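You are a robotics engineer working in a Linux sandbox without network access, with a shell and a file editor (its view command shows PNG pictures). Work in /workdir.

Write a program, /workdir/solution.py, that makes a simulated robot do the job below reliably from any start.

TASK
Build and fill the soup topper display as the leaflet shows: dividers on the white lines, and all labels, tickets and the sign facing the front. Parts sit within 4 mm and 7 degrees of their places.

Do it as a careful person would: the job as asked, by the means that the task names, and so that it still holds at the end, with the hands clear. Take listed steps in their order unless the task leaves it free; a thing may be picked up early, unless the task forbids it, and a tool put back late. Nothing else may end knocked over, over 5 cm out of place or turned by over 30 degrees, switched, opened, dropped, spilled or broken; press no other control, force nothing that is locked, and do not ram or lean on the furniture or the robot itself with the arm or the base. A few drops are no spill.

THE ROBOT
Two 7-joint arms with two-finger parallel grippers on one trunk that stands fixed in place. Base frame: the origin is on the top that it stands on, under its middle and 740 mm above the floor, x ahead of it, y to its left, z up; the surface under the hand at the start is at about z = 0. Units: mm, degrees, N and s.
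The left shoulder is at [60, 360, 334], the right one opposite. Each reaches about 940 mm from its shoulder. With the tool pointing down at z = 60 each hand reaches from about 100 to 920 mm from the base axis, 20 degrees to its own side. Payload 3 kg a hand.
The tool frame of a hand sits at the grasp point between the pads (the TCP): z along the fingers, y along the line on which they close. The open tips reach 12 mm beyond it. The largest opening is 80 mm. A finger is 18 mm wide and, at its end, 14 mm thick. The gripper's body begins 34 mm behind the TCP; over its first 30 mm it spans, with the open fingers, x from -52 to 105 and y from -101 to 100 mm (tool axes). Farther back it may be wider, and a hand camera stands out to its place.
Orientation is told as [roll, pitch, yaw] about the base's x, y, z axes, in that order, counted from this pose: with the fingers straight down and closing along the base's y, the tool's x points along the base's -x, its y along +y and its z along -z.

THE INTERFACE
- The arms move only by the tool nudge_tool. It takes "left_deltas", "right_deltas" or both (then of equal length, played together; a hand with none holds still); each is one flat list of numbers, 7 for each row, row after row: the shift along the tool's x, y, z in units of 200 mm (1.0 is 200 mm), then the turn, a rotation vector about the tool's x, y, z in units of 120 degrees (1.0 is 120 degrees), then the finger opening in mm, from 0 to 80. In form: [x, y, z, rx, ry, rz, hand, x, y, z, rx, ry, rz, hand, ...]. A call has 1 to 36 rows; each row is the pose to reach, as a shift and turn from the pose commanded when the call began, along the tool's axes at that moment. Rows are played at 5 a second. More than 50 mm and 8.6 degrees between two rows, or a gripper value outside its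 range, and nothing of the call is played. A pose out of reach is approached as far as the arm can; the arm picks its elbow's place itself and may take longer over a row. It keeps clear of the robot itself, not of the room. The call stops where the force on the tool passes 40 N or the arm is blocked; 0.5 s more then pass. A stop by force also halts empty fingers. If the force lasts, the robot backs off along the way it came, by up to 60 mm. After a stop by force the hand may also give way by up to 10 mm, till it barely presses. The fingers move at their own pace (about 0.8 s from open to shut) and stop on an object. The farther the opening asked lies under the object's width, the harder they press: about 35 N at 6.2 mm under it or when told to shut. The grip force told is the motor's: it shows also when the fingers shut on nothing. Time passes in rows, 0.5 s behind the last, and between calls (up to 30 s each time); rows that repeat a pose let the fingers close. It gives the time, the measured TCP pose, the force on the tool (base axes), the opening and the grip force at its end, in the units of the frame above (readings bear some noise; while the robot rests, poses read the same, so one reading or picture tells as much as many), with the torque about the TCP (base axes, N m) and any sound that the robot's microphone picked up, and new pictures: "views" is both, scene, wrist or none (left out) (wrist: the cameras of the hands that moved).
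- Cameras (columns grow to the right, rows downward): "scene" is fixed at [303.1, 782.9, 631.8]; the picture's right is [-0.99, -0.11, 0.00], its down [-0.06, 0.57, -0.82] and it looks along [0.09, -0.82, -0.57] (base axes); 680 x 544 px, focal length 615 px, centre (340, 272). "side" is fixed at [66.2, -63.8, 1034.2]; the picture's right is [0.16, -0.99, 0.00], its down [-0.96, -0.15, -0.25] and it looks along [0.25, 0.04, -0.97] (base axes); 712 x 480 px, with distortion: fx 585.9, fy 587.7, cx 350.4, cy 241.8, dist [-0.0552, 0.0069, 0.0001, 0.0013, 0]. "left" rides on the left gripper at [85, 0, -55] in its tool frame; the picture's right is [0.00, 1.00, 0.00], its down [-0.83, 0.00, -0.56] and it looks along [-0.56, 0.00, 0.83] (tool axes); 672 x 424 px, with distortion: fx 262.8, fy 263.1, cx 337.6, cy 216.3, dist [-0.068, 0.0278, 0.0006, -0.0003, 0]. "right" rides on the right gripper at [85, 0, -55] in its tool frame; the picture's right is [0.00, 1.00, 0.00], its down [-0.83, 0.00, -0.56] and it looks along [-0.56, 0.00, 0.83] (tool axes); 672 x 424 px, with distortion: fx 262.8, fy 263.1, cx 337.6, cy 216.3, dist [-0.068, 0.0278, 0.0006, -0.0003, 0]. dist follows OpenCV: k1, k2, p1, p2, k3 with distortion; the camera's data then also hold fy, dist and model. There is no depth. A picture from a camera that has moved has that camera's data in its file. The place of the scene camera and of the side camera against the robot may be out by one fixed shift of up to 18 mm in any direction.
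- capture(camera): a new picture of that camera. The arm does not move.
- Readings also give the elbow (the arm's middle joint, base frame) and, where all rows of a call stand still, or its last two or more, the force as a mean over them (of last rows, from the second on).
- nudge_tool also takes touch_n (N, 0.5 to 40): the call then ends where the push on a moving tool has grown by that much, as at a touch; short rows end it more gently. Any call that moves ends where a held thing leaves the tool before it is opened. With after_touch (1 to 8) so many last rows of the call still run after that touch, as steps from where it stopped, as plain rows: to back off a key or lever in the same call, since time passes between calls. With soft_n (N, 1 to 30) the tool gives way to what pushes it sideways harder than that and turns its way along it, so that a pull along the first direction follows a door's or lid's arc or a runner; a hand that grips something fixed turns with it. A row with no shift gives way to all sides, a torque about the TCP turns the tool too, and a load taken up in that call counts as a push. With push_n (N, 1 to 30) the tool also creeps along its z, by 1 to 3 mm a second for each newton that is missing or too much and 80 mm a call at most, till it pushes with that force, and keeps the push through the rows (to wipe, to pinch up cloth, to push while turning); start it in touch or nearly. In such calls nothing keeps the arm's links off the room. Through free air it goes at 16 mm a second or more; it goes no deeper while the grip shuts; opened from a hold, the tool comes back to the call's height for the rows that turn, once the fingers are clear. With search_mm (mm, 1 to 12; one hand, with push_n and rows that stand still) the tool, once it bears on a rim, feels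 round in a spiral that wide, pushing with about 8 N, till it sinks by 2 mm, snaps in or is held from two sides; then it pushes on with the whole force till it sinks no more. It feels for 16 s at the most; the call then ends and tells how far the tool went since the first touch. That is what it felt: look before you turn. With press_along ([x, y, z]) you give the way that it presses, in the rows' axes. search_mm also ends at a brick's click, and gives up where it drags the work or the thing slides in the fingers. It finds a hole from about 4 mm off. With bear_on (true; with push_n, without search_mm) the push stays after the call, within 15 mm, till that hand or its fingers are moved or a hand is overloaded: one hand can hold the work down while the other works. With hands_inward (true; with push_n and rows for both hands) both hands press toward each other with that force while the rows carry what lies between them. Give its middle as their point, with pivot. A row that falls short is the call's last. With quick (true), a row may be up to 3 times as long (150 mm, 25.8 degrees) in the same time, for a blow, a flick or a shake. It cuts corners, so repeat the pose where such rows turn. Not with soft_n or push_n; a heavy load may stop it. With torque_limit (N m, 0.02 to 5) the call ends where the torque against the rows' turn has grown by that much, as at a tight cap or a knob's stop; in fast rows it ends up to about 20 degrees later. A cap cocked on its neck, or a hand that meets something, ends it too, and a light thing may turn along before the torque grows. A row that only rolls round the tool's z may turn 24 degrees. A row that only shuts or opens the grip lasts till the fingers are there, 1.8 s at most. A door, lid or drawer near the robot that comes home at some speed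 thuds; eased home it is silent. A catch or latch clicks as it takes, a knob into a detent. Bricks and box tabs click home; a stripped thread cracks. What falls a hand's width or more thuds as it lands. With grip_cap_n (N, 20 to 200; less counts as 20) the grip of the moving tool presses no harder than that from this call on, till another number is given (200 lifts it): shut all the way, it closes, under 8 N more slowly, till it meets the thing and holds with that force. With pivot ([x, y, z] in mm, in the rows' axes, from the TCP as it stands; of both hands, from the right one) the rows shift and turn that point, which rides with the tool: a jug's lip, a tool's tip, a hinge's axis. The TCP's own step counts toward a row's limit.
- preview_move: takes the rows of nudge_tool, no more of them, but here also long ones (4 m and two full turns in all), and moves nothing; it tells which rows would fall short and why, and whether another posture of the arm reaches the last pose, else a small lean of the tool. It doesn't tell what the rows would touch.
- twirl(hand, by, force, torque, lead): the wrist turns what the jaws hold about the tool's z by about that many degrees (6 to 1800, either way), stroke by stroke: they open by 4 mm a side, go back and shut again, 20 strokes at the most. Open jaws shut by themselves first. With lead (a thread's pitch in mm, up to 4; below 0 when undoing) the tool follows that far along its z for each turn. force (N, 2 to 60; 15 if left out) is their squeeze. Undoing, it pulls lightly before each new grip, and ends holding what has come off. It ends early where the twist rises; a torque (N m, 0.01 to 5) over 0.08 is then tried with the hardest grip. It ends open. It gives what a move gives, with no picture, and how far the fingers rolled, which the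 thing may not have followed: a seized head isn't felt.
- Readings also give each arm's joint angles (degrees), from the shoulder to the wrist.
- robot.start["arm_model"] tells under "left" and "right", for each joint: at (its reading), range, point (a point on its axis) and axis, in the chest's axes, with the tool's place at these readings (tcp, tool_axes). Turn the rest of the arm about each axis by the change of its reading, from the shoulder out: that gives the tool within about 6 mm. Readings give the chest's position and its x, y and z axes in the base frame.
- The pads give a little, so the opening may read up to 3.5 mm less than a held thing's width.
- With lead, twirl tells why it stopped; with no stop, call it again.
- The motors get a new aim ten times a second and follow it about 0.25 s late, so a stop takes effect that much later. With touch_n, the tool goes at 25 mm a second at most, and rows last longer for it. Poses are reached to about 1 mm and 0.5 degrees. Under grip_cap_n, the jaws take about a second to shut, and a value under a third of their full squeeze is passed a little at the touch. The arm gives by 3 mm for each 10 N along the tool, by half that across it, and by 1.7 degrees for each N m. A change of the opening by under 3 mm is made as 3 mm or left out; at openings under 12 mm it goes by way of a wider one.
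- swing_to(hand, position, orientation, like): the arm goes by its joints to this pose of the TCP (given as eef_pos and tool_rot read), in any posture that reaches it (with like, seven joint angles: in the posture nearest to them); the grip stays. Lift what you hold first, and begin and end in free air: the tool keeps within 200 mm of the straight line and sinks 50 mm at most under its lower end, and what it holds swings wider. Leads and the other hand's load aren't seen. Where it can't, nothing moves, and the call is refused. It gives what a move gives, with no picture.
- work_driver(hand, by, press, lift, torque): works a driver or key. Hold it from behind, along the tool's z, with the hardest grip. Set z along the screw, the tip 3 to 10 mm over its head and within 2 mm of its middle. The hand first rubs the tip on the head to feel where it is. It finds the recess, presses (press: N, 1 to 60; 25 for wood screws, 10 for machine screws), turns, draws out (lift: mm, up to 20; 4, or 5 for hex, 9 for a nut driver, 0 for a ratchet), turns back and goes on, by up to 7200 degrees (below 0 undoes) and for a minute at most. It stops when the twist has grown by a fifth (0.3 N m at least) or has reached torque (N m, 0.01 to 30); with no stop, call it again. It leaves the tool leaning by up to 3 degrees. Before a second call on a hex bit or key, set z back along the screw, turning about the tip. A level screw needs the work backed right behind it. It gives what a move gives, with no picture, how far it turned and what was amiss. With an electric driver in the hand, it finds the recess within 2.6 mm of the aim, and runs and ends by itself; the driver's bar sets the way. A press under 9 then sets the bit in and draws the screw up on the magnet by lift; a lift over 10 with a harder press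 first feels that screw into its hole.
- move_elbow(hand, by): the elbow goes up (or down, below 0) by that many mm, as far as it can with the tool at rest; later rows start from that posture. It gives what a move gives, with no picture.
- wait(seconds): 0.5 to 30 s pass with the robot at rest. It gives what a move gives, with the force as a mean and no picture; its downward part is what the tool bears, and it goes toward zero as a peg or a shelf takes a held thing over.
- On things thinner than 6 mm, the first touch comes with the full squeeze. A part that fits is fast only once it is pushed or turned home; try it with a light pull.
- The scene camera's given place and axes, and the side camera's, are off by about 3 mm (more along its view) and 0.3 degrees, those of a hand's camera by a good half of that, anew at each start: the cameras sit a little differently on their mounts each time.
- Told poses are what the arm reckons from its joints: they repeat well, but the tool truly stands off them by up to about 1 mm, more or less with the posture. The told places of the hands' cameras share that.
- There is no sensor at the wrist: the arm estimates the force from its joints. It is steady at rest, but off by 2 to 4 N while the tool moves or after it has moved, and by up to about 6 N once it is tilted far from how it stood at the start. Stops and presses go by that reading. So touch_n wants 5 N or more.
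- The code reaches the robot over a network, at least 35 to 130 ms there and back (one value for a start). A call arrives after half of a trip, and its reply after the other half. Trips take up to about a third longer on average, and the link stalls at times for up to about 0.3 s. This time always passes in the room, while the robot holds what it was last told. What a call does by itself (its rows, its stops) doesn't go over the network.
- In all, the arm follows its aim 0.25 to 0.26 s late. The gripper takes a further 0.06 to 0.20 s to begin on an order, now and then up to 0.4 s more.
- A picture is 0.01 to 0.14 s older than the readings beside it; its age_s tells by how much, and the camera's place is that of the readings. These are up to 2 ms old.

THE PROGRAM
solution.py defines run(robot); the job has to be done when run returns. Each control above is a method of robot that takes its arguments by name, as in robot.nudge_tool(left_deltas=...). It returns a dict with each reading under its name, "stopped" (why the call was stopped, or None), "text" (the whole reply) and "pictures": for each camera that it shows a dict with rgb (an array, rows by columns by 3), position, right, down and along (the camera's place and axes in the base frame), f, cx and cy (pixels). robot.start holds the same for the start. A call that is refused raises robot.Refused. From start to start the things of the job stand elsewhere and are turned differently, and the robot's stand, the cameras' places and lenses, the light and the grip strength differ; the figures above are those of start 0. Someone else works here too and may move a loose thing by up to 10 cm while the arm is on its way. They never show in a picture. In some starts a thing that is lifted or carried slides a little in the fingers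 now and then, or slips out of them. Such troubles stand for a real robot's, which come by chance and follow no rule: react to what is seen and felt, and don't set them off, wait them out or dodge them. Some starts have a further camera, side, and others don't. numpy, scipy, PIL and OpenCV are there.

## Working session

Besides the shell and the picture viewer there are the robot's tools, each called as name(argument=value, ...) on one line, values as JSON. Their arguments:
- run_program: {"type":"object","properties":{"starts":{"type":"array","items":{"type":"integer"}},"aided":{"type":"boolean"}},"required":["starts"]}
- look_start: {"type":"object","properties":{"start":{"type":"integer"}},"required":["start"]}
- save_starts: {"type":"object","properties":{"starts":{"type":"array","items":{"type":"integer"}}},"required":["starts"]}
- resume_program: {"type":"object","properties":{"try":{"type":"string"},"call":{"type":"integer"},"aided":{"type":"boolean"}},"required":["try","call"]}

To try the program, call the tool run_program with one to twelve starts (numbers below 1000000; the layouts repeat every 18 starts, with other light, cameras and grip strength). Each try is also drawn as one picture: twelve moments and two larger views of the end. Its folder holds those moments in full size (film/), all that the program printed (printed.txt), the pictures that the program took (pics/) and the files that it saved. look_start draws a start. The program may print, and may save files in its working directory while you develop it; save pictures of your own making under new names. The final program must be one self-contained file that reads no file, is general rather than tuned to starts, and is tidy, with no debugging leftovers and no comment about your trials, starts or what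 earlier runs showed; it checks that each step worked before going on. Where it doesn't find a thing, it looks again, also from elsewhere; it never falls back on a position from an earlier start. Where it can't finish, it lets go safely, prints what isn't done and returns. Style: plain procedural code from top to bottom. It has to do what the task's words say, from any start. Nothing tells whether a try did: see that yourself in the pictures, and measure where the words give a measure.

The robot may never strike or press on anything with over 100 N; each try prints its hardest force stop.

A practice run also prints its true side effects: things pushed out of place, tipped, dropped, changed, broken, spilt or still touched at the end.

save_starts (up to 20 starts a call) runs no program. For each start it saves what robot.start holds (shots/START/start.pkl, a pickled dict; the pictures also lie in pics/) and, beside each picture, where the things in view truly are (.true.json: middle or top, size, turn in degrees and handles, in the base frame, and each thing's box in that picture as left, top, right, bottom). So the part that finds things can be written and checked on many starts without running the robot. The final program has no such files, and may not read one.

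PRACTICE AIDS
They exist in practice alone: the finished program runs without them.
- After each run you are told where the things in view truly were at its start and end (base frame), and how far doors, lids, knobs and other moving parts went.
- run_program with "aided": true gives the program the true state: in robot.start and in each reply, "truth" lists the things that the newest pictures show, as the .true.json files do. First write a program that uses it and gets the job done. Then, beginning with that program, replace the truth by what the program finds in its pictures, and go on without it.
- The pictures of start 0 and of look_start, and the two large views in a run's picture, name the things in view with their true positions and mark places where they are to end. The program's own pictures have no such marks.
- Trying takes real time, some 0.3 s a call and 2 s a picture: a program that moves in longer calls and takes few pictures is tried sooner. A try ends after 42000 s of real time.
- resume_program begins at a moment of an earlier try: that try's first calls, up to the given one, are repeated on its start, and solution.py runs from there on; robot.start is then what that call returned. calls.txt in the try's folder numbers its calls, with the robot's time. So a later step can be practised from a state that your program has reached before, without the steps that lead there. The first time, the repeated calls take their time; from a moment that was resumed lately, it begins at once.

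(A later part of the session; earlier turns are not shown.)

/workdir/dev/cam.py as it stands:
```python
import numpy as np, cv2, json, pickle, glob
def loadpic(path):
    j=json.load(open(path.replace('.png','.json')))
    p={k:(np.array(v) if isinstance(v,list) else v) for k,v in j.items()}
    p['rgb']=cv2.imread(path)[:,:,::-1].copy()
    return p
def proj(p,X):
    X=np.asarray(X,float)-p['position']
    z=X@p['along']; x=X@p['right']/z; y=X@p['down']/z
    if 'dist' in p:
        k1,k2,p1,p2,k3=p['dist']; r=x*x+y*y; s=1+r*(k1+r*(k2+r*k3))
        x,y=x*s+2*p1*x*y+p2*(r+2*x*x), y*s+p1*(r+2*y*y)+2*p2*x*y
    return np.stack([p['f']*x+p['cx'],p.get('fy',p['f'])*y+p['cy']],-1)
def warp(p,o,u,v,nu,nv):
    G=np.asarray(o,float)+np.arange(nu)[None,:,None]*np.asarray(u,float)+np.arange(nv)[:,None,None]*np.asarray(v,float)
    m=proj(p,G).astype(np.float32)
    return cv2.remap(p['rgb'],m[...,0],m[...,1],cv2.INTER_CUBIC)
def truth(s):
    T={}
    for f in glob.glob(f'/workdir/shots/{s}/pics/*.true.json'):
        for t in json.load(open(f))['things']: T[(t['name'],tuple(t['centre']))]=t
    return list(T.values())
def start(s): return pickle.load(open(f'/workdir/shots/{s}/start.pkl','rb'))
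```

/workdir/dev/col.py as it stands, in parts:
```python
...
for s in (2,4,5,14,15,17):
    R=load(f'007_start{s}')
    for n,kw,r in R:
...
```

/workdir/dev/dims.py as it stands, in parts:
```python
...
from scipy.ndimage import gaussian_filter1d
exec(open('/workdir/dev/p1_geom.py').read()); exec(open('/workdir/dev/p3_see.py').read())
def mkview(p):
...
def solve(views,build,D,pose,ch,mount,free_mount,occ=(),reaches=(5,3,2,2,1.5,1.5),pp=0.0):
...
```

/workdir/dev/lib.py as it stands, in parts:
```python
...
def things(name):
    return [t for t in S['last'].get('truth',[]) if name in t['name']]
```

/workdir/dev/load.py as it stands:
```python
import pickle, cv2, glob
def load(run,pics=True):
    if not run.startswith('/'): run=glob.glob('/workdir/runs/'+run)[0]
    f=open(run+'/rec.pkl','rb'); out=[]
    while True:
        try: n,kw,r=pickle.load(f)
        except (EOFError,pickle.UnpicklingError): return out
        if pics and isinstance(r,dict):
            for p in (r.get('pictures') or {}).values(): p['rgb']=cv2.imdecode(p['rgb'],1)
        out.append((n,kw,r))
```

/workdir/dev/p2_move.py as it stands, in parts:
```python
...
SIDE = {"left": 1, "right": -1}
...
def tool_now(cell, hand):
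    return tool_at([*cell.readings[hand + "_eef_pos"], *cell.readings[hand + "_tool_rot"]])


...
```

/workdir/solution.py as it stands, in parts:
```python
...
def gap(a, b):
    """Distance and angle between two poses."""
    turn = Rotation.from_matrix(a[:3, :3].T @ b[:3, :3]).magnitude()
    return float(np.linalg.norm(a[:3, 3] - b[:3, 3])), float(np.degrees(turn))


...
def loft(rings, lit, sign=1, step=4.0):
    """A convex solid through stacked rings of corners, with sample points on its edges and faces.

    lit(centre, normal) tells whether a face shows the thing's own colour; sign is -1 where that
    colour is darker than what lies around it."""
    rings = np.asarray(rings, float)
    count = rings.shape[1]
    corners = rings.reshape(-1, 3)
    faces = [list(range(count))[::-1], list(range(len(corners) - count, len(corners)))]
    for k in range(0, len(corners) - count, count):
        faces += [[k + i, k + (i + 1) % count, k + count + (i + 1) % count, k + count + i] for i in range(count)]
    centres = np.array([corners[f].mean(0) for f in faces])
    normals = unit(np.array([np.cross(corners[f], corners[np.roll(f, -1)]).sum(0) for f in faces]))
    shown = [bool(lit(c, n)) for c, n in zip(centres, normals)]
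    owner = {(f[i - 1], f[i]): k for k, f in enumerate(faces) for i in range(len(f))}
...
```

View /workdir/view/a.png

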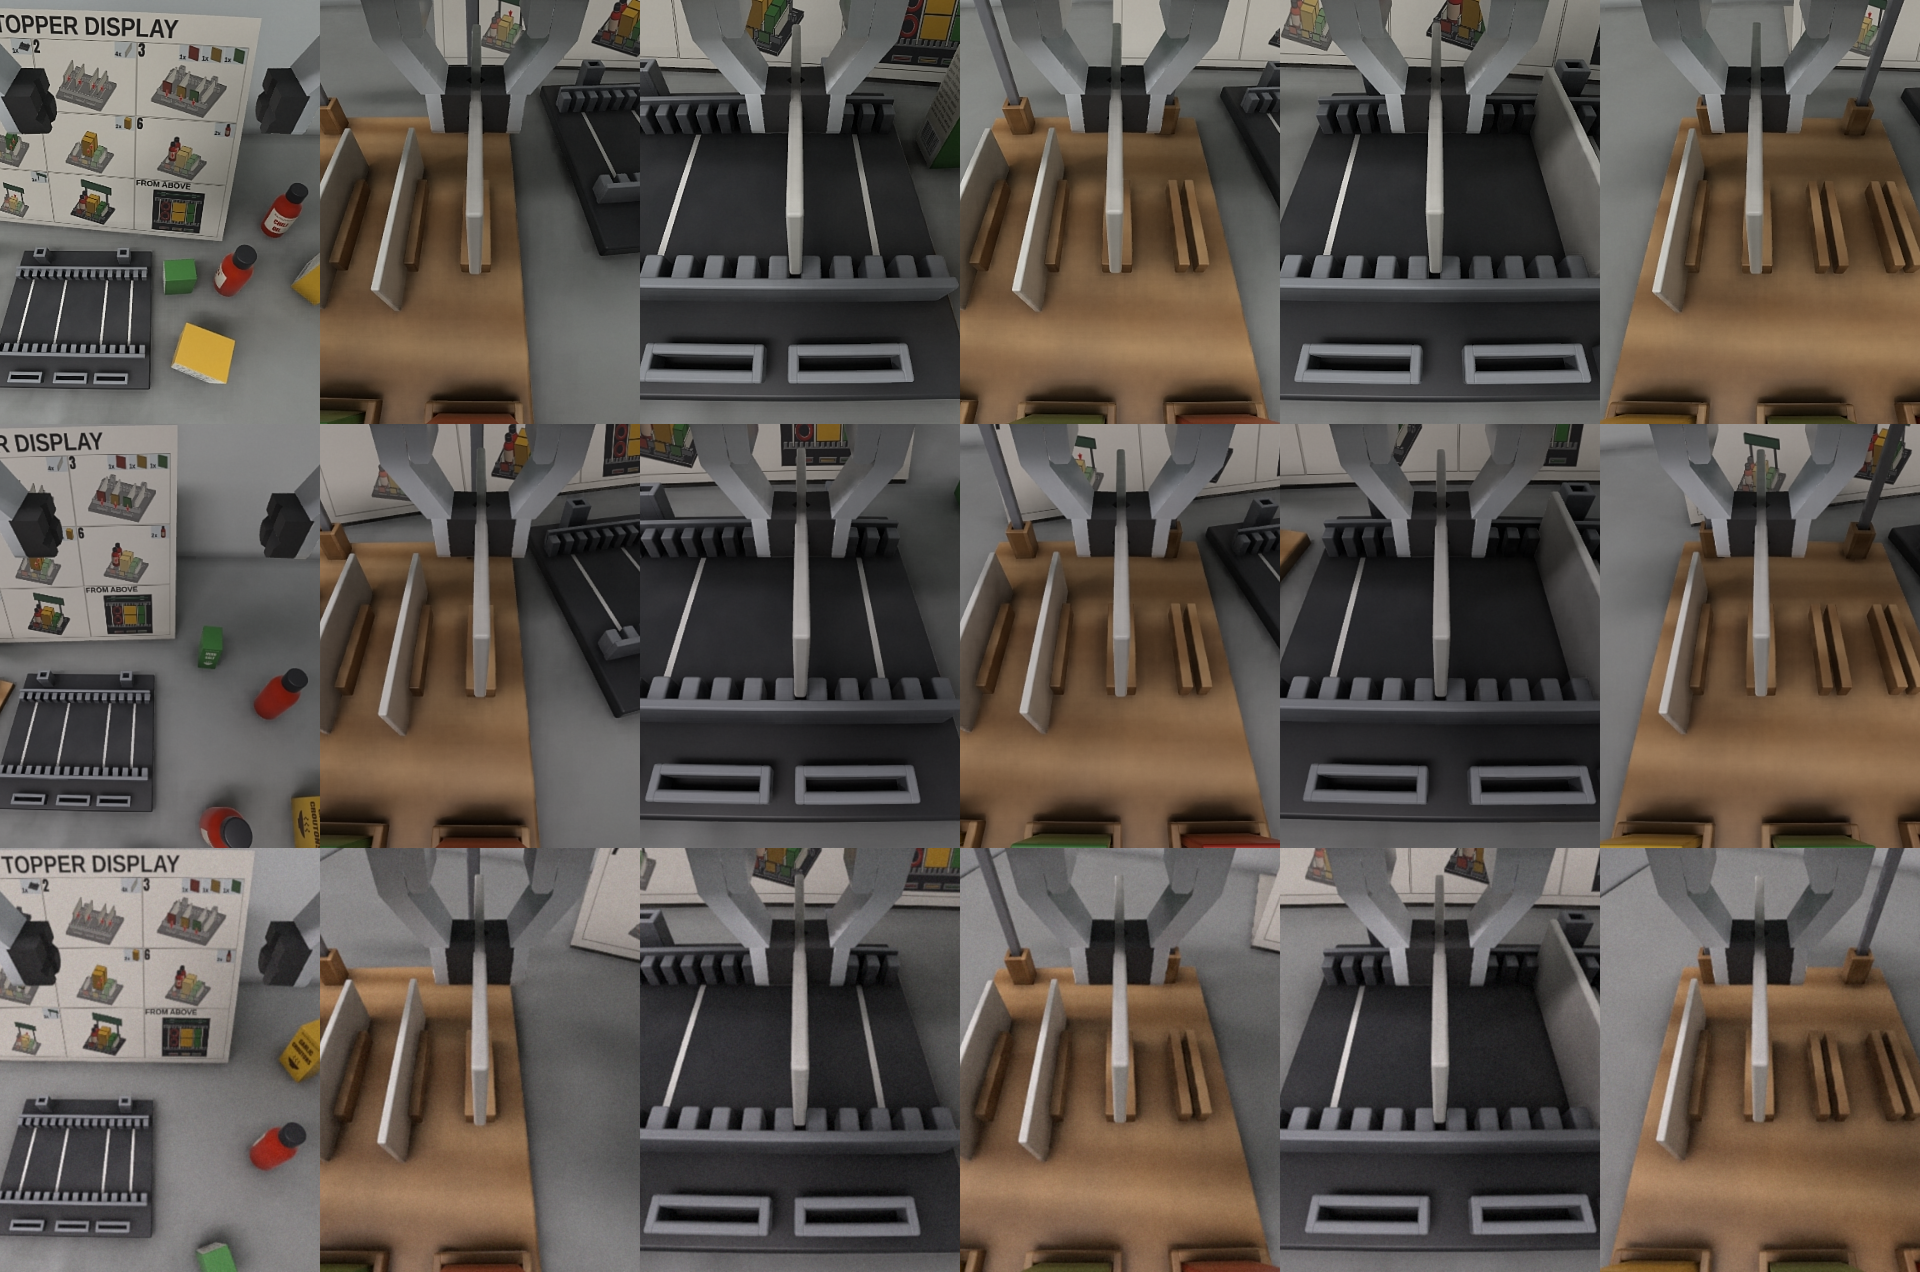

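```bash
cd /workdir && mkdir -p dev/old && cp dev/p1_geom.py dev/p3_see.py dev/old/ && sed -i "s#/workdir/dev/p1_geom.py#/workdir/dev/old/p1_geom.py#; s#/workdir/dev/p3_see.py#/workdir/dev/old/p3_see.py#" dev/dims.py && rm dev/p3_see.py
cat > dev/p1_geom.py <<'E'
# ---------------------------------------------------------------- geometry

def frame(position=(0, 0, 0), angles=(0, 0, 0)):
    """4x4 pose from a position and roll, pitch, yaw; also for arrays of them."""
    angles = np.asarray(angles, float)
    shape = np.broadcast_shapes(np.shape(position), angles.shape)[:-1]
    pose = np.tile(np.eye(4), (*shape, 1, 1))
    pose[..., :3, :3] = Rotation.from_euler("xyz", angles, degrees=True).as_matrix()
    pose[..., :3, 3] = position
    return pose


def apply(pose, points):
    return np.asarray(points, float) @ pose[:3, :3].T + pose[:3, 3]


def raised(pose, height):
    return frame((0, 0, height)) @ pose


def gap(a, b):
    """Distance and angle between two poses."""
    cosine = (np.sum(a[:3, :3] * b[:3, :3]) - 1) / 2
    return float(np.linalg.norm(a[:3, 3] - b[:3, 3])), float(np.degrees(np.arccos(np.clip(cosine, -1, 1))))


def wrap(angle):
    return (angle + 180.0) % 360.0 - 180.0


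def unit(vectors):
    return vectors / np.maximum(np.linalg.norm(vectors, axis=-1, keepdims=True), 1e-9)


def span(middle, width):
    return middle - width / 2, middle + width / 2


def grid(*axes):
    return np.stack(np.meshgrid(*axes, indexing="ij"), -1).reshape(-1, len(axes)).astype(float)


def every_face(centre, normal):
    return True


def top_face(centre, normal):
    return normal[2] > 0.9


def no_face(centre, normal):
    return False


def loft(rings, lit=no_face, tint=(0, 0, 0), step=4.0):
    """A convex solid through stacked rings of corners, with sample points on its edges and faces.

    lit(centre, normal) tells which faces stand out, and tint is the mix of red, green and blue
    in which they are brighter than what lies around them. A row of edges holds a point, the
    edge's direction, the normals of its two faces, whether these are lit, the tint and a weight.
    A row of spots holds a point, its normal, its area and whether it is lit."""
    rings = np.asarray(rings, float)
    count = rings.shape[1]
    corners = rings.reshape(-1, 3)
    faces = [list(range(count))[::-1], list(range(len(corners) - count, len(corners)))]
    for k in range(0, len(corners) - count, count):
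        faces += [[k + i, k + (i + 1) % count, k + count + (i + 1) % count, k + count + i] for i in range(count)]
    centres = np.array([corners[face].mean(0) for face in faces])
    normals = unit(np.array([np.cross(corners[face], corners[np.roll(face, -1)]).sum(0) for face in faces]))
    shown = [bool(lit(centre, normal)) for centre, normal in zip(centres, normals)]
    owner = {(face[i - 1], face[i]): k for k, face in enumerate(faces) for i in range(len(face))}
    edges, spots = [], []
    for (i, j), a in owner.items():
        b = owner[(j, i)]
        if i < j:
            along = corners[j] - corners[i]
            n = max(1, int(np.linalg.norm(along) / step + 0.5))
            edges += [[*(corners[i] + along * (k + 0.5) / n), *unit(along), *normals[a], *normals[b],
                       shown[a], shown[b], *tint, n ** -0.5] for k in range(n)]
    for face, centre, normal, show in zip(faces, centres, normals, shown):
        quads = [corners[face]] if len(face) == 4 else [
            np.array([centre, centre, corners[face[i - 1]], corners[face[i]]]) for i in range(len(face))]
        for a, b, c, d in quads:
            area = np.linalg.norm(np.cross(c - a, d - b)) / 2
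            nu, nv = [max(1, int(np.linalg.norm(side) / (2 * step) + 0.7)) for side in (c - d, d - a)]
            spots += [[*((a + (b - a) * u) * (1 - v) + (d + (c - d) * u) * v), *normal, area / (nu * nv), show]
                      for u in (np.arange(nu) + 0.5) / nu for v in (np.arange(nv) + 0.5) / nv]
    return SimpleNamespace(planes=np.c_[normals, (normals * centres).sum(1)], corners=corners,
                           edges=np.array(edges), spots=np.array(spots))


def box(xs, ys, zs, *looks, **options):
    (x0, x1), (y0, y1) = sorted(xs), sorted(ys)
    return loft([[(x0, y0, z), (x1, y0, z), (x1, y1, z), (x0, y1, z)] for z in zs], *looks, **options)


def lathe(profile, *looks, sides=36, **options):
    turn = np.arange(sides) * 2 * np.pi / sides
    rings = [np.c_[r * np.cos(turn), r * np.sin(turn), np.full(sides, z)] for r, z in profile]
    return loft(rings, *looks, **options)
E
cat > dev/p2_shapes.py <<'E'
# ---------------------------------------------------------------- the things and their places

BRIGHT, DARK = (0.33, 0.33, 0.33), (-0.33, -0.33, -0.33)
TINT = {"red": (1, -0.5, -0.5), "yellow": (0, 1, -1), "green": (-1.3, 2, -0.7), "teal": (-2.5, 2.5, 0),
        "wood": (1, 0, -1), "white": (0, 0, 1), "paper": (3, 0, -2.7)}
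HUES = {"red": (4, 13, 0.33), "yellow": (45, 10, 0.45), "green": (102, 28, 0.2), "teal": (146, 18, 0.14),
        "wood": (27, 8, 0.2)}  # hue, its leeway, least saturation

FLOOR = 12.0  # top of the base plate
LINES = (-72.0, -36.0, 24.0, 72.0)
LANES = {"green": -54.0, "yellow": -6.0, "red": 48.0}
TICKET_X, SIGN_X, PRODUCT_X, TEETH_X = -79.0, 75.0, 21.5, 43.0

BLOCK_TOP = 10.0
RAILS = (-63.0, -21.0, 21.0, 63.0)
HOLDERS = (-63.0, 0.0, 63.0)
HOLDER_X, STAND_X = -98.0, 98.0

BACK_WALL, RIGHT_WALL, LEFT_EDGE, FRONT_EDGE = 375.0, -600.0, 600.0, -400.0  # of the bench, from the base


def model(colour, size, solids):
    """A kind of thing. Its first solid is the one that shows its colour."""
    edges = np.vstack([solid.edges for solid in solids])
    spots = solids[0].spots[solids[0].spots[:, 7] > 0]
    cloud = np.vstack([edges[:, :3]] + [np.r_[solid.corners, solid.spots[:, :3]] for solid in solids])
    cloud = cloud[np.unique(np.round(cloud / 3), axis=0, return_index=True)[1]]
    return SimpleNamespace(colour=colour, size=np.array(size, float), solids=solids, spots=spots, cloud=cloud,
                           edges=edges[edges[:, 12:14].any(1)], middle=np.array([0, 0, size[2] / 2]))


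def base_model():
    solids = [box((-90, 90), (-100, 100), (0, FLOOR), every_face, DARK, step=7)]
    solids += [box((-40, 40), span(y, 3), (FLOOR - 0.1, FLOOR), top_face, BRIGHT, step=7) for y in LINES]
    for side in (1, -1):
        solids.append(box((side * 53.3, side * 57), (-94, 94), (FLOOR, 30.5), top_face, BRIGHT, step=7))
        solids += [box((side * TEETH_X, side * 53.3), span(y, 7), (FLOOR, 27.6), top_face, BRIGHT)
                   for y in range(-90, 91, 12)]
        solids.append(box(span(SIGN_X, 14.8), span(side * 60, 16.7), (FLOOR, 40.6), top_face, BRIGHT, step=3))
        solids.append(box(span(SIGN_X, 7.1), span(side * 60, 9.2), (40.5, 40.6), top_face, DARK, step=3))
    for y in LANES.values():
        solids.append(box(span(TICKET_X, 10.9), span(y, 39.7), (FLOOR, 23.4), top_face, BRIGHT))
        solids.append(box(span(TICKET_X, 4.4), span(y, 33.3), (23.3, 23.4), top_face, DARK))
    kind = model("dark", (180, 200, FLOOR), solids)
    x, z = np.abs(kind.edges[:, 0]), kind.edges[:, 2]
    kind.edges = kind.edges[~((x > 52) & (x < 54) & (z > 20))]  # where the teeth meet the walls
    return kind


def block_model():
    solids = [box((-115, 115), (-90, 90), (0, BLOCK_TOP), every_face, TINT["wood"], step=8)]
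    solids += [box((-30, 30), span(y, 13), (BLOCK_TOP, 20)) for y in RAILS]
    solids += [box(span(HOLDER_X, 12), span(y, 41), (BLOCK_TOP, 20)) for y in HOLDERS]
    solids += [box(span(STAND_X, 15), span(y, 17), (BLOCK_TOP, 36)) for y in (-60, 60)]
    return model("wood", (230, 180, BLOCK_TOP), solids)


def leaflet_model():
    rings = [[(x0, -210, z), (x1, -210, z), (x1, 210, z), (x0, 210, z)] for x0, x1, z in ((-96, 96, 0), (68, 76, 265))]
    return model("paper", (192, 420, 265), [loft(rings, lambda c, n: n[0] < -0.5, TINT["paper"], step=12)])


def divider_model():
    solids = [box((-52, 52), (-2, 2), (0, 38), every_face, TINT["white"])]
    return model("white", (104, 4, 38), solids)


def ticket_model(colour):
    return model(colour, (3, 32, 40), [box((-1.5, 1.5), (-16, 16), (0, 40), every_face, TINT[colour], step=2.5)])


def sign_model():
    solids = [box((-3, 3), (-85, 85), (102, 146), every_face, TINT["teal"])]
    solids += [box((-3, 3), span(y, 8), (0, 102), every_face, BRIGHT) for y in (-60, 60)]
    return model("teal", (6, 170, 146), solids)


def carton_model(colour, width, height):
    solid = box((-20, 20), span(0, width), (0, height), lambda c, n: n[0] < 0.5, TINT[colour])
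    return model(colour, (40, width, height), [solid])


def bottle_model():
    def unlabelled(centre, normal):
        return not (12 < centre[2] < 62 and normal[0] < -np.cos(np.radians(50)))

    body = lathe([(20, 0), (20, 12), (20, 62), (20, 74), (12, 90)], unlabelled, TINT["red"], step=5)
    cap = lathe([(12, 90), (12, 106)], every_face, DARK, sides=24)
    return model("red", (40, 40, 106), [body, cap])


BASE, BLOCK, LEAFLET, DIVIDER, SIGN = base_model(), block_model(), leaflet_model(), divider_model(), sign_model()
TICKETS = {colour: ticket_model(colour) for colour in LANES}
HERB, CROUTON, BOTTLE = carton_model("green", 28, 62), carton_model("yellow", 52, 92), bottle_model()
PRODUCTS = {"herb carton": HERB, "crouton carton": CROUTON, "chili bottle": BOTTLE}
ARM_FOOT = model(None, (150, 150, 400), [lathe([(72, 0), (58, 80), (58, 400)], sides=20, step=8)])
MAST = model(None, (110, 110, 900), [lathe([(52, 0), (52, 45), (45, 105)], sides=16, step=8),
                                     box((-90, -25), (-25, 25), (60, 900), step=12)])


def new_thing(name, kind, pose=None, on=None):
    """on is the base or block that carries it; hand holds it, and then in_tool is its pose there."""
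    return SimpleNamespace(name=name, kind=kind, pose=pose, on=on, hand=None, in_tool=None, views=[], goal=None)


def put(cell, thing, pose):
    """Note a new pose of a thing, and of all that it carries."""
    for other in cell.things:
        if other.on is thing and other.pose is not None:
            other.pose = pose @ np.linalg.inv(thing.pose) @ other.pose
    thing.pose = pose


def others(cell, *but):
    return [thing for thing in cell.things if thing.pose is not None and not any(thing is one for one in but)]
E
git mv 2>/dev/null; mv dev/p2_move.py dev/p3_move.py
cat > dev/p4_see.py <<'E'
# ---------------------------------------------------------------- seeing

STANDING = (25, 25, 0.8, 0.2, 0.2, 20)  # how far x, y, z and the three angles may be from the guess
LEANING = (10, 10, 0.8, 2.0, 2.0, 6)


def grey_of(rgb):
    """The colour that grey has in a picture, which is mostly bench."""
    pixels = rgb[::4, ::4].reshape(-1, 3) + 1.0
    return np.median(pixels / pixels.mean(1, keepdims=True), 0)


def finger_solids(opening):
    inner = opening / 2
    return [box((-x, x), (side * (inner + y0), side * (inner + y1)), zs, step=100)
            for x, y0, y1, zs in ((10, 0, 15, (-9, 12.5)), (11, 3, 22, (-22, -8)), (12, 8, 30, (-40, -20)))
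            for side in (1, -1)]


def told_camera(picture):
    camera = frame(picture["position"])
    camera[:3, :3] = Rotation.from_matrix(np.c_[picture["right"], picture["down"], picture["along"]]).as_matrix()
    return camera


def make_view(cell, hand, picture):
    told = told_camera(picture)
    grey = cell.grey.setdefault(hand, grey_of(picture["rgb"]))
    return SimpleNamespace(
        hand=hand, rgb=picture["rgb"], gain=np.float32(1 / (grey * np.median(picture["rgb"][::4, ::4]))),
        told=told, camera=told @ cell.correction[hand], tool=told @ np.linalg.inv(cell.mount[hand]),
        lens=(picture["f"], picture.get("fy", picture["f"]), picture["cx"] - 0.5, picture["cy"] - 0.5),
        dist=picture.get("dist", (0,) * 5), fingers=finger_solids(cell.readings[hand + "_grip_width"]), evidence={})


def look(cell, hand):
    return make_view(cell, hand, cell.robot.capture(camera=hand)["pictures"][hand])


def project(view, points, camera=None):
    """Pixels of points in the base frame; points behind the camera land far outside."""
    camera = view.camera if camera is None else camera
    local = (points - camera[:3, 3]) @ camera[:3, :3]
    depth = np.maximum(local[..., 2], 1e-3)
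    x, y = np.clip(local[..., 0] / depth, -3, 3), np.clip(local[..., 1] / depth, -3, 3)
    (fx, fy, cx, cy), (k1, k2, p1, p2, k3) = view.lens, view.dist
    r = x * x + y * y
    scale = np.maximum(1 + r * (k1 + r * (k2 + r * k3)), 0.7)
    x, y = x * scale + 2 * p1 * x * y + p2 * (r + 2 * x * x), y * scale + p1 * (r + 2 * y * y) + 2 * p2 * x * y
    return np.stack([fx * x + cx, fy * y + cy], -1)


def sample(image, pixels, method=cv2.INTER_LINEAR):
    pixels = np.asarray(pixels, np.float32)
    return cv2.remap(image, pixels[..., 0], pixels[..., 1], method)


def evidence(view, colour):
    """For each pixel, from 0 to 1: how much it looks like the colour."""
    if colour not in view.evidence:
        rgb = cv2.GaussianBlur(view.rgb * view.gain, (0, 0), 2.0 if colour == "paper" else 0.8)
        hue, saturation, value = cv2.split(cv2.cvtColor(rgb, cv2.COLOR_RGB2HSV))
        if colour in HUES:
            middle, leeway, least = HUES[colour]
            terms = [(leeway - np.abs(wrap(hue - middle))) / 4, (saturation - least) / 0.1, (value - 0.12) / 0.08]
        elif colour == "paper":
            warmth = (rgb[..., 0] - rgb[..., 2]) / (value + 0.01)
            terms = [(warmth - 0.035) / 0.03, (0.16 - saturation) / 0.05, (value - 0.7) / 0.2]
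        elif colour == "dark":
            terms = [(0.72 - value) / 0.25, (0.25 - saturation) / 0.1]
        else:
            around = cv2.blur(rgb[..., 2], (81, 81))
            terms = [(rgb[..., 2] / (around + 0.01) - 1.12) / 0.15, (0.22 - saturation) / 0.1]
        view.evidence[colour] = np.uint8(255 * np.prod(np.clip(np.array(terms) + 0.5, 0, 1), 0))
    return view.evidence[colour] / np.float32(255)


def open_area(cell, view, thing, place):
    """1 where the picture can tell about a thing at that place, 0 where something else is in the way."""
    area = np.ones(view.rgb.shape[:2], np.float32)
    area[-24:] = 0
    eye = view.camera[:3, 3]
    covers = [(view.fingers, view.tool)]
    for other in others(cell, thing, cell.base, cell.block, cell.leaflet):
        nearer = np.linalg.norm(apply(other.pose, other.kind.middle) - eye) < np.linalg.norm(place - eye)
        if nearer or other.kind.colour == thing.kind.colour or other.on is thing:
            covers.append((other.kind.solids, other.pose))
    for solids, pose in covers:
        for solid in solids:
            corners = apply(pose, solid.corners)
            if np.min((corners - eye) @ view.camera[:3, 2]) > 5:
                hull = cv2.convexHull(np.int32(np.round(project(view, corners))))
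                cv2.fillConvexPoly(area, hull, 0)
                cv2.polylines(area, [hull], True, 0, 3)
    return area


def coverage(views, images, kind, poses):
    """For each pose, the sum of the images over the pixels that the thing's colour would cover."""
    spots = kind.spots[::len(kind.spots) // 350 + 1]
    turned = poses[:, :3, :3].transpose(0, 2, 1)
    points, normals = spots[:, :3] @ turned + poses[:, None, :3, 3], spots[:, 3:6] @ turned
    total = np.zeros(len(poses))
    for view, image in zip(views, images):
        rays = view.camera[:3, 3] - points
        facing = np.maximum((rays * normals).sum(-1), 0) / np.linalg.norm(rays, axis=-1) ** 3
        total += (sample(image, project(view, points)) * facing) @ spots[:, 6] * view.lens[0] ** 2
    return total * kind.spots[:, 6].sum() / spots[:, 6].sum()


def votes(cell, views, thing, place):
    """Images that are 1 on the thing's colour, -1 beside it, and 0 where nothing can be told."""
    return [(2 * evidence(view, thing.kind.colour) - 1) * open_area(cell, view, thing, place) for view in views]


def colour_match(cell, views, thing, pose):
    """The share of the thing's pixels that have its colour, and how many pixels can be seen."""
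    areas = [open_area(cell, view, thing, apply(pose, thing.kind.middle)) for view in views]
    found = [evidence(view, thing.kind.colour) * area for view, area in zip(views, areas)]
    seen = coverage(views, areas, thing.kind, pose[None])[0]
    return coverage(views, found, thing.kind, pose[None])[0] / max(seen, 1.0), seen


def climb(views, images, kind, pose, anchor, steps, rounds=3):
    """Shift and turn a pose about the anchor's axes, in ever finer steps, to the best coverage."""
    moves = grid(*[(0, -step, step) if step else (0,) for step in steps])
    for _ in range(rounds):
        for _ in range(8):
            shifts = frame(moves[:, :3], moves[:, 3:])
            poses = anchor @ shifts @ np.linalg.inv(anchor) @ pose
            scores = coverage(views, images, kind, poses)
            best = int(np.argmax(scores))
            pose, anchor = poses[best], anchor @ shifts[best]
            if best == 0:
                break
        moves = moves / 2
    return scores[best], pose


def best_turn(views, images, kind, pose):
    """The best of all turns of a thing about the vertical, each shifted to where it fits best."""
    centre = frame(apply(pose, kind.middle))
    moves = grid((-8, 0, 8), (-8, 0, 8), (0,), (0,), (0,), np.arange(0, 360, 15))
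    poses = centre @ frame(moves[:, :3], moves[:, 3:]) @ np.linalg.inv(centre) @ pose
    pose = poses[np.argmax(coverage(views, images, kind, poses))]
    return climb(views, images, kind, pose, frame(apply(pose, kind.middle)), (5, 5, 0, 0, 0, 8))


def likely_places(cell, views, thing, height, region, count):
    """The places in a region (least and most x and y) where the thing's colour gathers."""
    xs, ys = np.arange(*region[0], 5.0), np.arange(*region[1], 5.0)
    points = grid(xs, ys, (height,)).reshape(len(xs), len(ys), 3)
    found, seen = 0, 0
    for view in views:
        area, pixels = open_area(cell, view, thing, view.camera[:3, 3]), project(view, points)
        found = found + sample(evidence(view, thing.kind.colour) * area, pixels)
        seen = seen + sample(area, pixels)
    share = cv2.GaussianBlur(np.float32(found / (seen + 0.5)), (0, 0), np.median(thing.kind.size) / 20)
    peaks = np.argwhere((share >= cv2.dilate(share, np.ones((7, 7)))) & (share > 0.08))
    return [points[i, j] for i, j in sorted(peaks, key=lambda p: -share[p[0], p[1]])[:count]]


def hidden(eye, points, solids, pose, grow):
    """Which points lie behind one of the solids, as seen from the eye."""
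    eye, rays = (eye - pose[:3, 3]) @ pose[:3, :3], (points - eye) @ pose[:3, :3]
    covered = np.zeros(len(points), bool)
    for solid in solids:
        normals = solid.planes[:, :3]
        rate = rays @ normals.T
        rate[np.abs(rate) < 1e-9] = 1e-9
        reach = (solid.planes[:, 3] + grow - normals @ eye) / rate
        covered |= np.where(rate < 0, reach, 0).max(1) < np.minimum(np.where(rate > 0, reach, 1).min(1), 1)
    return covered


def outline(cell, view, thing, pose):
    """The edge points of a thing that the view can show, each with its lit side to the left."""
    edges, eye = thing.kind.edges, view.camera[:3, 3]
    points = apply(pose, edges[:, :3])
    rays = unit(eye - points) @ pose[:3, :3]
    first = ((edges[:, 6:9] * rays).sum(1) > 0.02) & (edges[:, 12] > 0)
    second = ((edges[:, 9:12] * rays).sum(1) > 0.02) & (edges[:, 13] > 0)
    pixels = project(view, points)
    height, width = view.rgb.shape[:2]
    keep = (first != second) & (pixels > 6).all(1) & (pixels < (width - 6, height - 20)).all(1)
    edges = edges.copy()
    edges[second, 3:6] *= -1
    covers = [(thing.kind.solids, pose, -0.5), (view.fingers, view.tool, 0.5)]
    covers += [(other.kind.solids, other.pose, 1.2) for other in others(cell, thing)]
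    for solids, place, grow in covers:
        keep[keep] = ~hidden(eye, points[keep], solids, place, grow)
    return edges[keep]


def find_edges(view, edges, pose, reach):
    """Search across each edge point; gives the pixels found, the normals there and their weights."""
    points = apply(pose, edges[:, :3])
    pixels = project(view, points)
    along = unit(project(view, points + 0.1 * edges[:, 3:6] @ pose[:3, :3].T) - pixels)
    normal = np.c_[-along[:, 1], along[:, 0]]
    offsets = np.arange(-reach - 2, reach + 2.01, 0.5)
    lines = pixels[:, None] + normal[:, None] * offsets[None, :, None]
    image = view.rgb * view.gain
    profile = sum(sample(image, lines + k * along[:, None], cv2.INTER_CUBIC) for k in (-1, 0, 1)) / 3
    slope = -2 * gaussian_filter1d((profile * edges[:, None, 14:17]).sum(-1), 1.2, axis=1, order=1)
    best = (slope * np.exp(-0.5 * (offsets / reach) ** 2))[:, 4:-4].argmax(1) + 4
    before, peak, after = [slope[np.arange(len(edges)), best + k] for k in (-1, 0, 1)]
    offset = offsets[best] + 0.25 * (before - after) / np.minimum(before - 2 * peak + after, -1e-6)
    weight = np.where((peak > 0.025) & (peak >= before) & (peak >= after), np.minimum(peak / 0.1, 1), 0)
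    return pixels + normal * np.clip(offset, -reach - 1, reach + 1)[:, None], normal, weight


def fit(cell, views, thing, guess, spread, anchor=None, reaches=(6, 4, 2.5, 1.5, 1.5), start=None):
    """Fit a thing's edges to the pictures; gives its pose and the share of its edges that were found.

    spread tells how far it may be from the guess, along and about the axes of the anchor."""
    anchor = frame(guess[:3, 3]) if anchor is None else anchor
    local = np.linalg.inv(anchor) @ guess
    state = np.zeros(6) if start is None else np.array(start, float)
    pose, support = guess, 0.0
    for k, reach in enumerate(reaches):
        pose = anchor @ frame(state[:3], state[3:]) @ local
        if k % 2 == 0:
            outlines = [(view, outline(cell, view, thing, pose)) for view in views]
            outlines = [(view, edges) for view, edges in outlines if len(edges)]
        if sum(len(edges) for _, edges in outlines) < 6:
            return guess, 0.0
        trials = state + np.r_[np.zeros((1, 6)), 0.01 * np.eye(6)]
        trials = anchor @ frame(trials[:, :3], trials[:, 3:]) @ local
        errors, weights = [], []
        for view, edges in outlines:
            pixels, normal, weight = find_edges(view, edges, pose, reach)
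            errors.append([((project(view, apply(trial, edges[:, :3])) - pixels) * normal).sum(1) for trial in trials])
            weights.append(weight)
        errors, weights = np.hstack(errors), np.concatenate(weights)
        slopes, step = (errors[1:] - errors[0]).T / 0.01, np.zeros(6)
        for scale in (reach, reach / 2, reach / 4, reach / 4):
            trust = weights / (1 + ((errors[0] + slopes @ step) / scale) ** 2) / 0.5 ** 2
            prior = 1 / np.square(spread)
            step = -np.linalg.solve(slopes.T * trust @ slopes + np.diag(prior),
                                    slopes.T * trust @ errors[0] + prior * state)
        state += step
        worth = np.concatenate([edges[:, 17] for _, edges in outlines])
        support = worth[(weights > 0) & (np.abs(errors[0] + slopes @ step) < 1)].sum() / worth.sum()
    return anchor @ frame(state[:3], state[3:]) @ local, support


def search(cell, views, thing, region, rests=(np.eye(4),), count=4):
    """The pose on the bench, in one of the ways it may rest, that explains the pictures best."""
    best = (0.0, None)
    for rest in rests:
        height = np.average(apply(rest, thing.kind.spots[:, :3])[:, 2], weights=thing.kind.spots[:, 6])
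        for place in likely_places(cell, views, thing, height, region, count):
            images = votes(cell, views, thing, place)
            pose = frame((*place[:2], 0)) @ rest
            if thing.kind is LEAFLET:
                found = climb(views, images, thing.kind, pose, frame(place), (30, 30, 0, 0, 0, 6), 4)
            else:
                found = best_turn(views, images, thing.kind, pose)
            best = max(best, found, key=lambda pair: pair[0])
    return best[1]
E
cat > dev/off.py <<'E'
import sys,time; sys.path.insert(0,'/workdir/dev')
import glob as _g
for _f in sorted(_g.glob('/workdir/dev/p[0-9]_*.py')): exec(compile(open(_f).read(),_f,'exec'))
from load import load
from cam import truth
def mkcell(start):
    cell=SimpleNamespace(readings=start,grey={},correction={h:np.eye(4) for h in SIDE},mount={},opening={'left':80,'right':80},shoulder={'left':np.array([60,360,334.]),'right':np.array([60,-360,334.])})
    for h in SIDE: cell.mount[h]=np.linalg.inv(tool_now(cell,h))@told_camera(start['pictures'][h])
    cell.base,cell.block,cell.leaflet=new_thing('base',BASE),new_thing('block',BLOCK),new_thing('leaflet',LEAFLET)
    cell.things=[cell.base,cell.block,cell.leaflet,new_thing('mast',MAST,np.eye(4))]+[new_thing('foot',ARM_FOOT,frame((60,y,0))) for y in (360,-360)]
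    return cell
def views_of(cell,R):
    V=[]
    for n,kw,r in R:
        if n=='capture': V.append(make_view(cell,kw['camera'],r['pictures'][kw['camera']])); V[-1].truth=r.get('truth')
        elif isinstance(r,dict) and 'left_eef_pos' in r: cell.readings=r
    return V
def yaw(p): return float(np.degrees(np.arctan2(p[1,0],p[0,0])))
def draw(cell,v,things=None,z=2,allc=False):
    im=cv2.resize(np.clip((v.rgb*v.gain)[...,::-1]*125,0,255).astype(np.uint8),None,fx=z,fy=z,interpolation=cv2.INTER_CUBIC)
    for t in things or others(cell):
        P=t.kind.cloud if t.kind.colour is None else outline(cell,v,t,t.pose)[:,:3]
        for a in project(v,apply(t.pose,P)):
            if abs(a).max()<2000: cv2.circle(im,tuple(np.int32(((a+.5)*z-.5)*16)),12,(255,255,0),-1,cv2.LINE_AA,4)
    return im[::-1,::-1]
E
cat > dev/t3.py <<'E'
exec(open('/workdir/dev/off.py').read())
ims=[]
for s in (2,4,5,14,15,17):
    R=load(f'007_start{s}'); cell=mkcell(R[0][2]); V=views_of(cell,R); del V[3]; t0=time.process_time()
    T=truth(s); reg=((40,800),(-620,520)); o=[]
    def rep(t,key,sup=0):
        c=[x for x in T if key in x['name']]
        if t.pose is None: o.append(key+' NONE'); return
        m=colour_match(cell,V,t,t.pose)[0]
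        if not c: o.append('%s ?%s m%.2f s%.2f'%(key,t.pose[:2,3].round(),m,sup)); return
        x=min(c,key=lambda x:np.linalg.norm(np.array(x['centre'][:2])-t.pose[:2,3]))
        o.append('%s %.0f,%.0f,%.0f m%.2f s%.2f'%(key,*(t.pose[:2,3]-x['centre'][:2]),wrap(yaw(t.pose)-x['yaw']-90),m,sup))
    for t,key in ((cell.block,'block'),(cell.base,'base'),(cell.leaflet,'leaflet')):
        t.pose=search(cell,V,t,reg,count=2); rep(t,key)
    for n,k in PRODUCTS.items():
        for i in range(2):
            t=new_thing(n,k); cell.things.append(t); t.pose=search(cell,V,t,reg,count=3); sup=0
            if t.pose is not None: t.pose,sup=fit(cell,V,t,t.pose,STANDING,reaches=(3,2,2))
            rep(t,n[:4],sup)
    print(s,' | '.join(o),'t%.1f'%(time.process_time()-t0))
    if s in (15,): ims=[draw(cell,V[i],z=1.4) for i in (0,1,5,6)]
cv2.imwrite('/workdir/view/a.png',np.vstack([np.hstack(ims[:2]),np.hstack(ims[2:])]))
E
python3 dev/t3.py
```

```text
2 block -0,-1,-3 m0.82 s0.00 | base ?[ 109. -523.] m0.77 s0.00 | leaflet -4,-3,2 m0.84 s0.00 | herb -0,-1,1 m0.91 s0.53 | herb 1,-0,0 m0.96 s0.44 | crou -1,0,-0 m0.94 s0.48 | crou -1,0,2 m0.91 s0.49 | chil -0,0,13 m0.67 s0.47 | chil NONE t1.9
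4 block ?[309. 247.] m0.79 s0.00 | base 5,-2,-180 m0.77 s0.00 | leaflet -4,-8,1 m0.84 s0.00 | herb -2,-1,-2 m0.91 s0.48 | herb -0,2,2 m0.89 s0.35 | crou -100,31,27 m0.95 s0.35 | crou -2,-1,0 m0.94 s0.39 | chil -3,3,15 m0.73 s0.35 | chil -1,0,57 m0.60 s0.36 t1.8
5 block ?[322. 248.] m0.81 s0.00 | base 12,-14,-90 m0.69 s0.00 | leaflet -1,-8,-1 m0.86 s0.00 | herb -1,-1,2 m0.93 s0.46 | herb 1,-0,1 m0.90 s0.45 | crou -2,0,1 m0.92 s0.50 | crou -2,-1,1 m0.96 s0.72 | chil -2,1,8 m0.60 s0.38 | chil -1,-0,14 m0.58 s0.51 t1.8
14 block ?[310. 290.] m0.69 s0.00 | base 360,-176,131 m0.65 s0.00 | leaflet -2,-5,0 m0.83 s0.00 | herb 1,0,3 m0.89 s0.43 | herb 2,-2,2 m0.85 s0.35 | crou 1,1,0 m0.92 s0.49 | crou 2,2,2 m0.92 s0.44 | chil 1,-1,-41 m0.73 s0.38 | chil 0,1,-6 m0.62 s0.36 t1.8
15 block ?[169. 158.] m0.66 s0.00 | base -143,-468,37 m0.69 s0.00 | leaflet 3,3,6 m0.82 s0.00 | herb 0,1,1 m0.99 s0.57 | herb 2,2,-1 m0.93 s0.61 | crou 1,0,0 m0.93 s0.51 | crou 1,-2,2 m0.96 s0.49 | chil 0,-0,-13 m0.69 s0.40 | chil -0,0,-16 m0.63 s0.44 t2.0
17 block ?[314. 282.] m0.79 s0.00 | base 8,-1,-180 m0.80 s0.00 | leaflet 68,-21,-10 m0.81 s0.00 | herb -0,1,-2 m0.90 s0.31 | herb -1,1,-1 m0.90 s0.26 | crou 0,-0,-1 m0.93 s0.31 | crou -0,4,-2 m0.93 s0.38 | chil -1,2,12 m0.70 s0.26 | chil 0,3,-16 m0.58 s0.33 t1.8
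```

View /workdir/view/a.png

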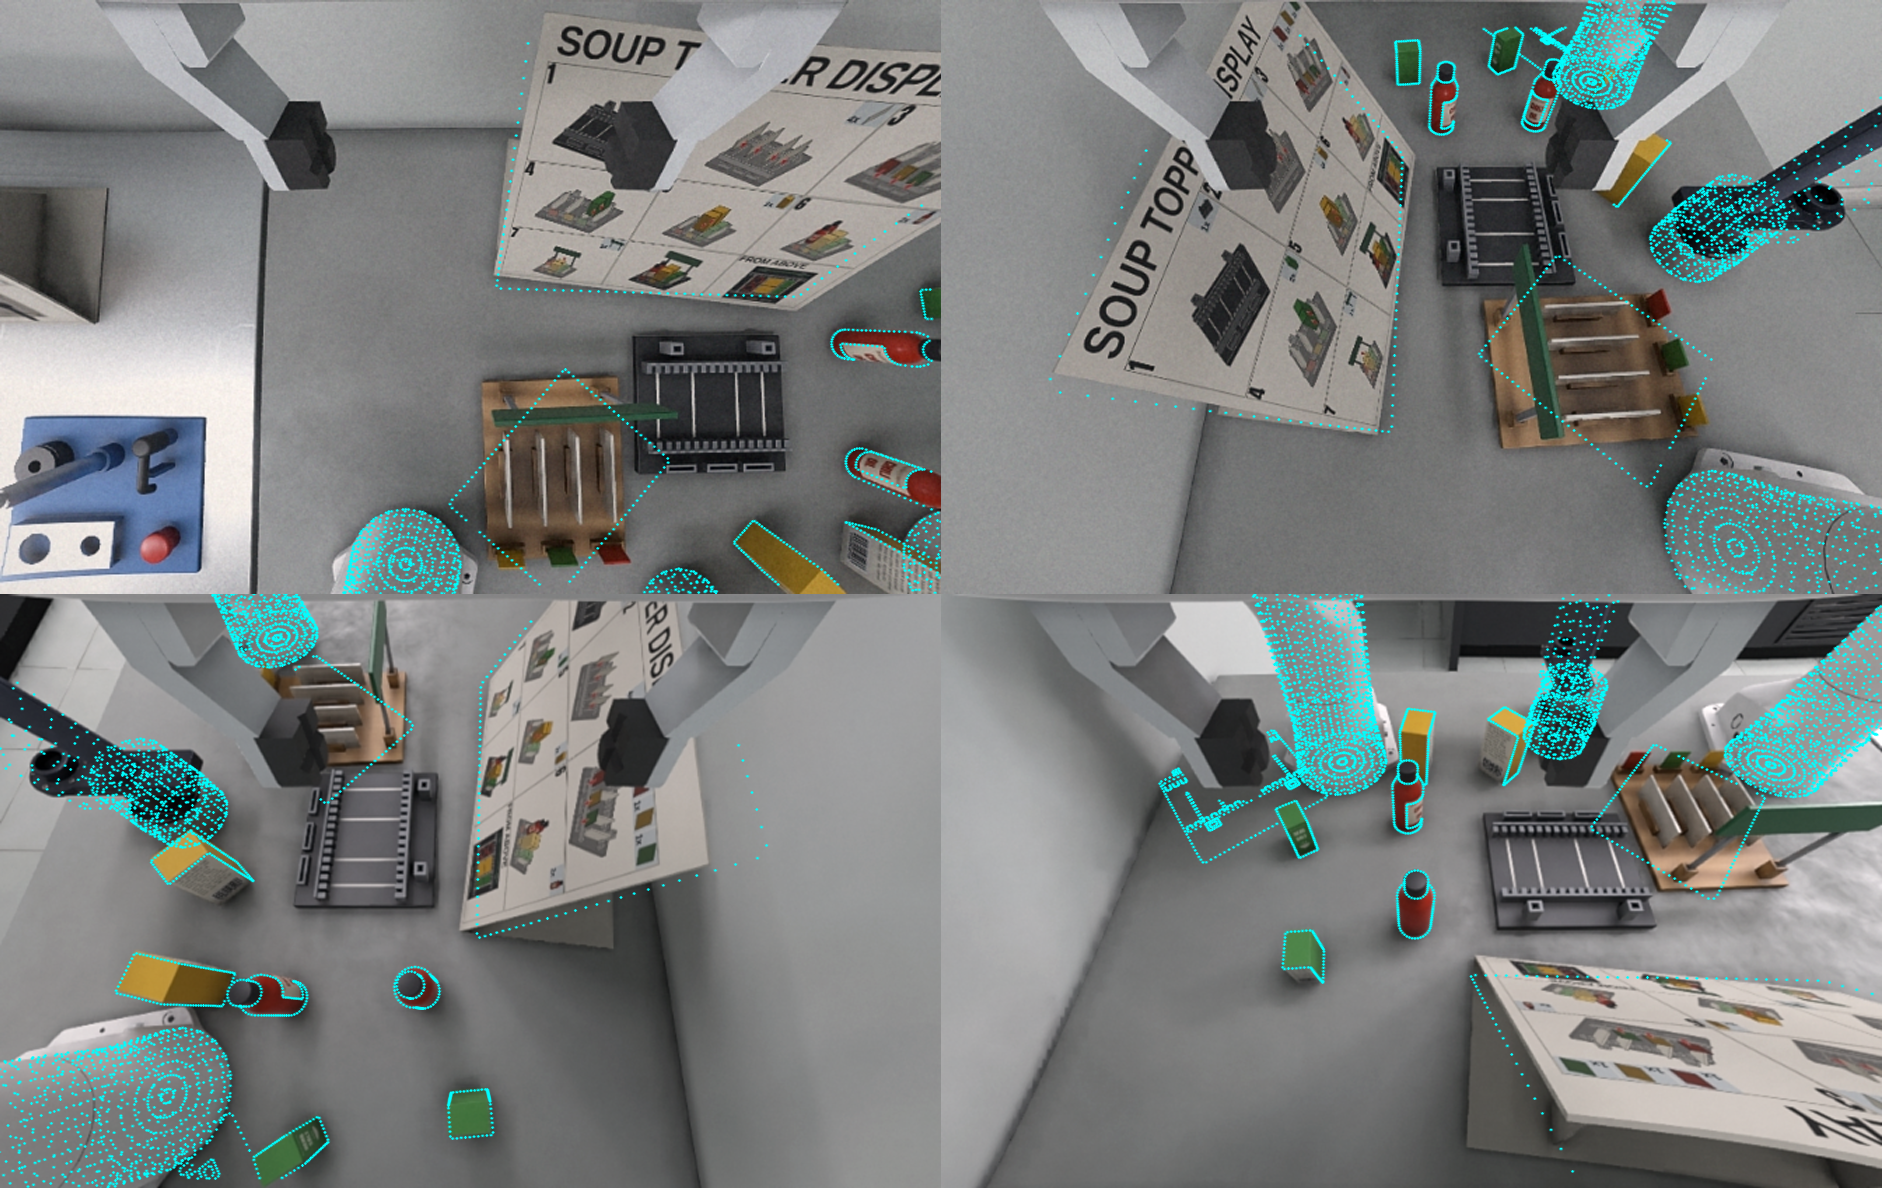

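```bash
cd /workdir && cat > dev/t4.py <<'E'
exec(open('/workdir/dev/off.py').read())
import pickle
ims=[]; un=[]
for s in (2,4,5,14,15,17):
    R=load(f'007_start{s}'); cell=mkcell(R[0][2]); V=views_of(cell,R)
    for x in truth(s):
        if 'chili' not in x['name']: continue
        t=new_thing('b',BOTTLE); P=frame((*x['centre'][:2],0),(0,0,x['yaw']+90))
        for v in V:
            d=apply(np.linalg.inv(P),v.camera[:3,3]); az=wrap(np.degrees(np.arctan2(d[1],d[0]))-180); px=project(v,apply(P,[(0,0,50)]))[0]
            el=np.degrees(np.arctan2(d[2]-50,np.hypot(*d[:2])))
            if abs(az)<75 and el<62 and np.linalg.norm(d)<560 and 30<px[0]<640 and 30<px[1]<330:
                Q,_=fit(cell,[v],t,P,(5,5,1,.1,.1,.01))
                a=np.radians(np.arange(60,300,1.)); z=np.arange(80,-5,-.35)
                G=np.stack(np.broadcast_arrays(20*np.cos(a)[None],20*np.sin(a)[None],z[:,None]),-1)
                im=np.clip(sample(v.rgb*v.gain,project(v,apply(Q,G)),cv2.INTER_CUBIC)[...,::-1]*150,0,255).astype(np.uint8)
                for k in (120-50,120,120+50): im[:,k]=(255,255,0)
                for zz in (12,62): im[int((80-zz)/.35)]=(255,255,0)
                un.append(im)
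un=un[:14]+[un[0]*0]*(14-len(un[:14]))
A=np.vstack([np.hstack(un[:7]),np.hstack(un[7:])])
B=[]
for s in (1,7,9,6):
    S=pickle.load(open(f'runs/006_start{s}/shots.pkl','rb')); B.append([p for p in S if p['tag']=='chili'][1]['rgb'][::-1,::-1,::-1][:300,126:546])
cv2.imwrite('view/a.png',np.vstack([A,np.hstack(B)]))
E
python3 dev/t4.py
```

```text
Traceback (most recent call last):
  File "/workdir/dev/t4.py", line 24, in <module>
    S=pickle.load(open(f'runs/006_start{s}/shots.pkl','rb')); B.append([p for p in S if p['tag']=='chili'][1]['rgb'][::-1,::-1,::-1][:300,126:546])
                                                                       ~~~~~~~~~~~~~~~~~~~~~~~~~~~~~~~~~~~^^^
IndexError: list index out of range
```

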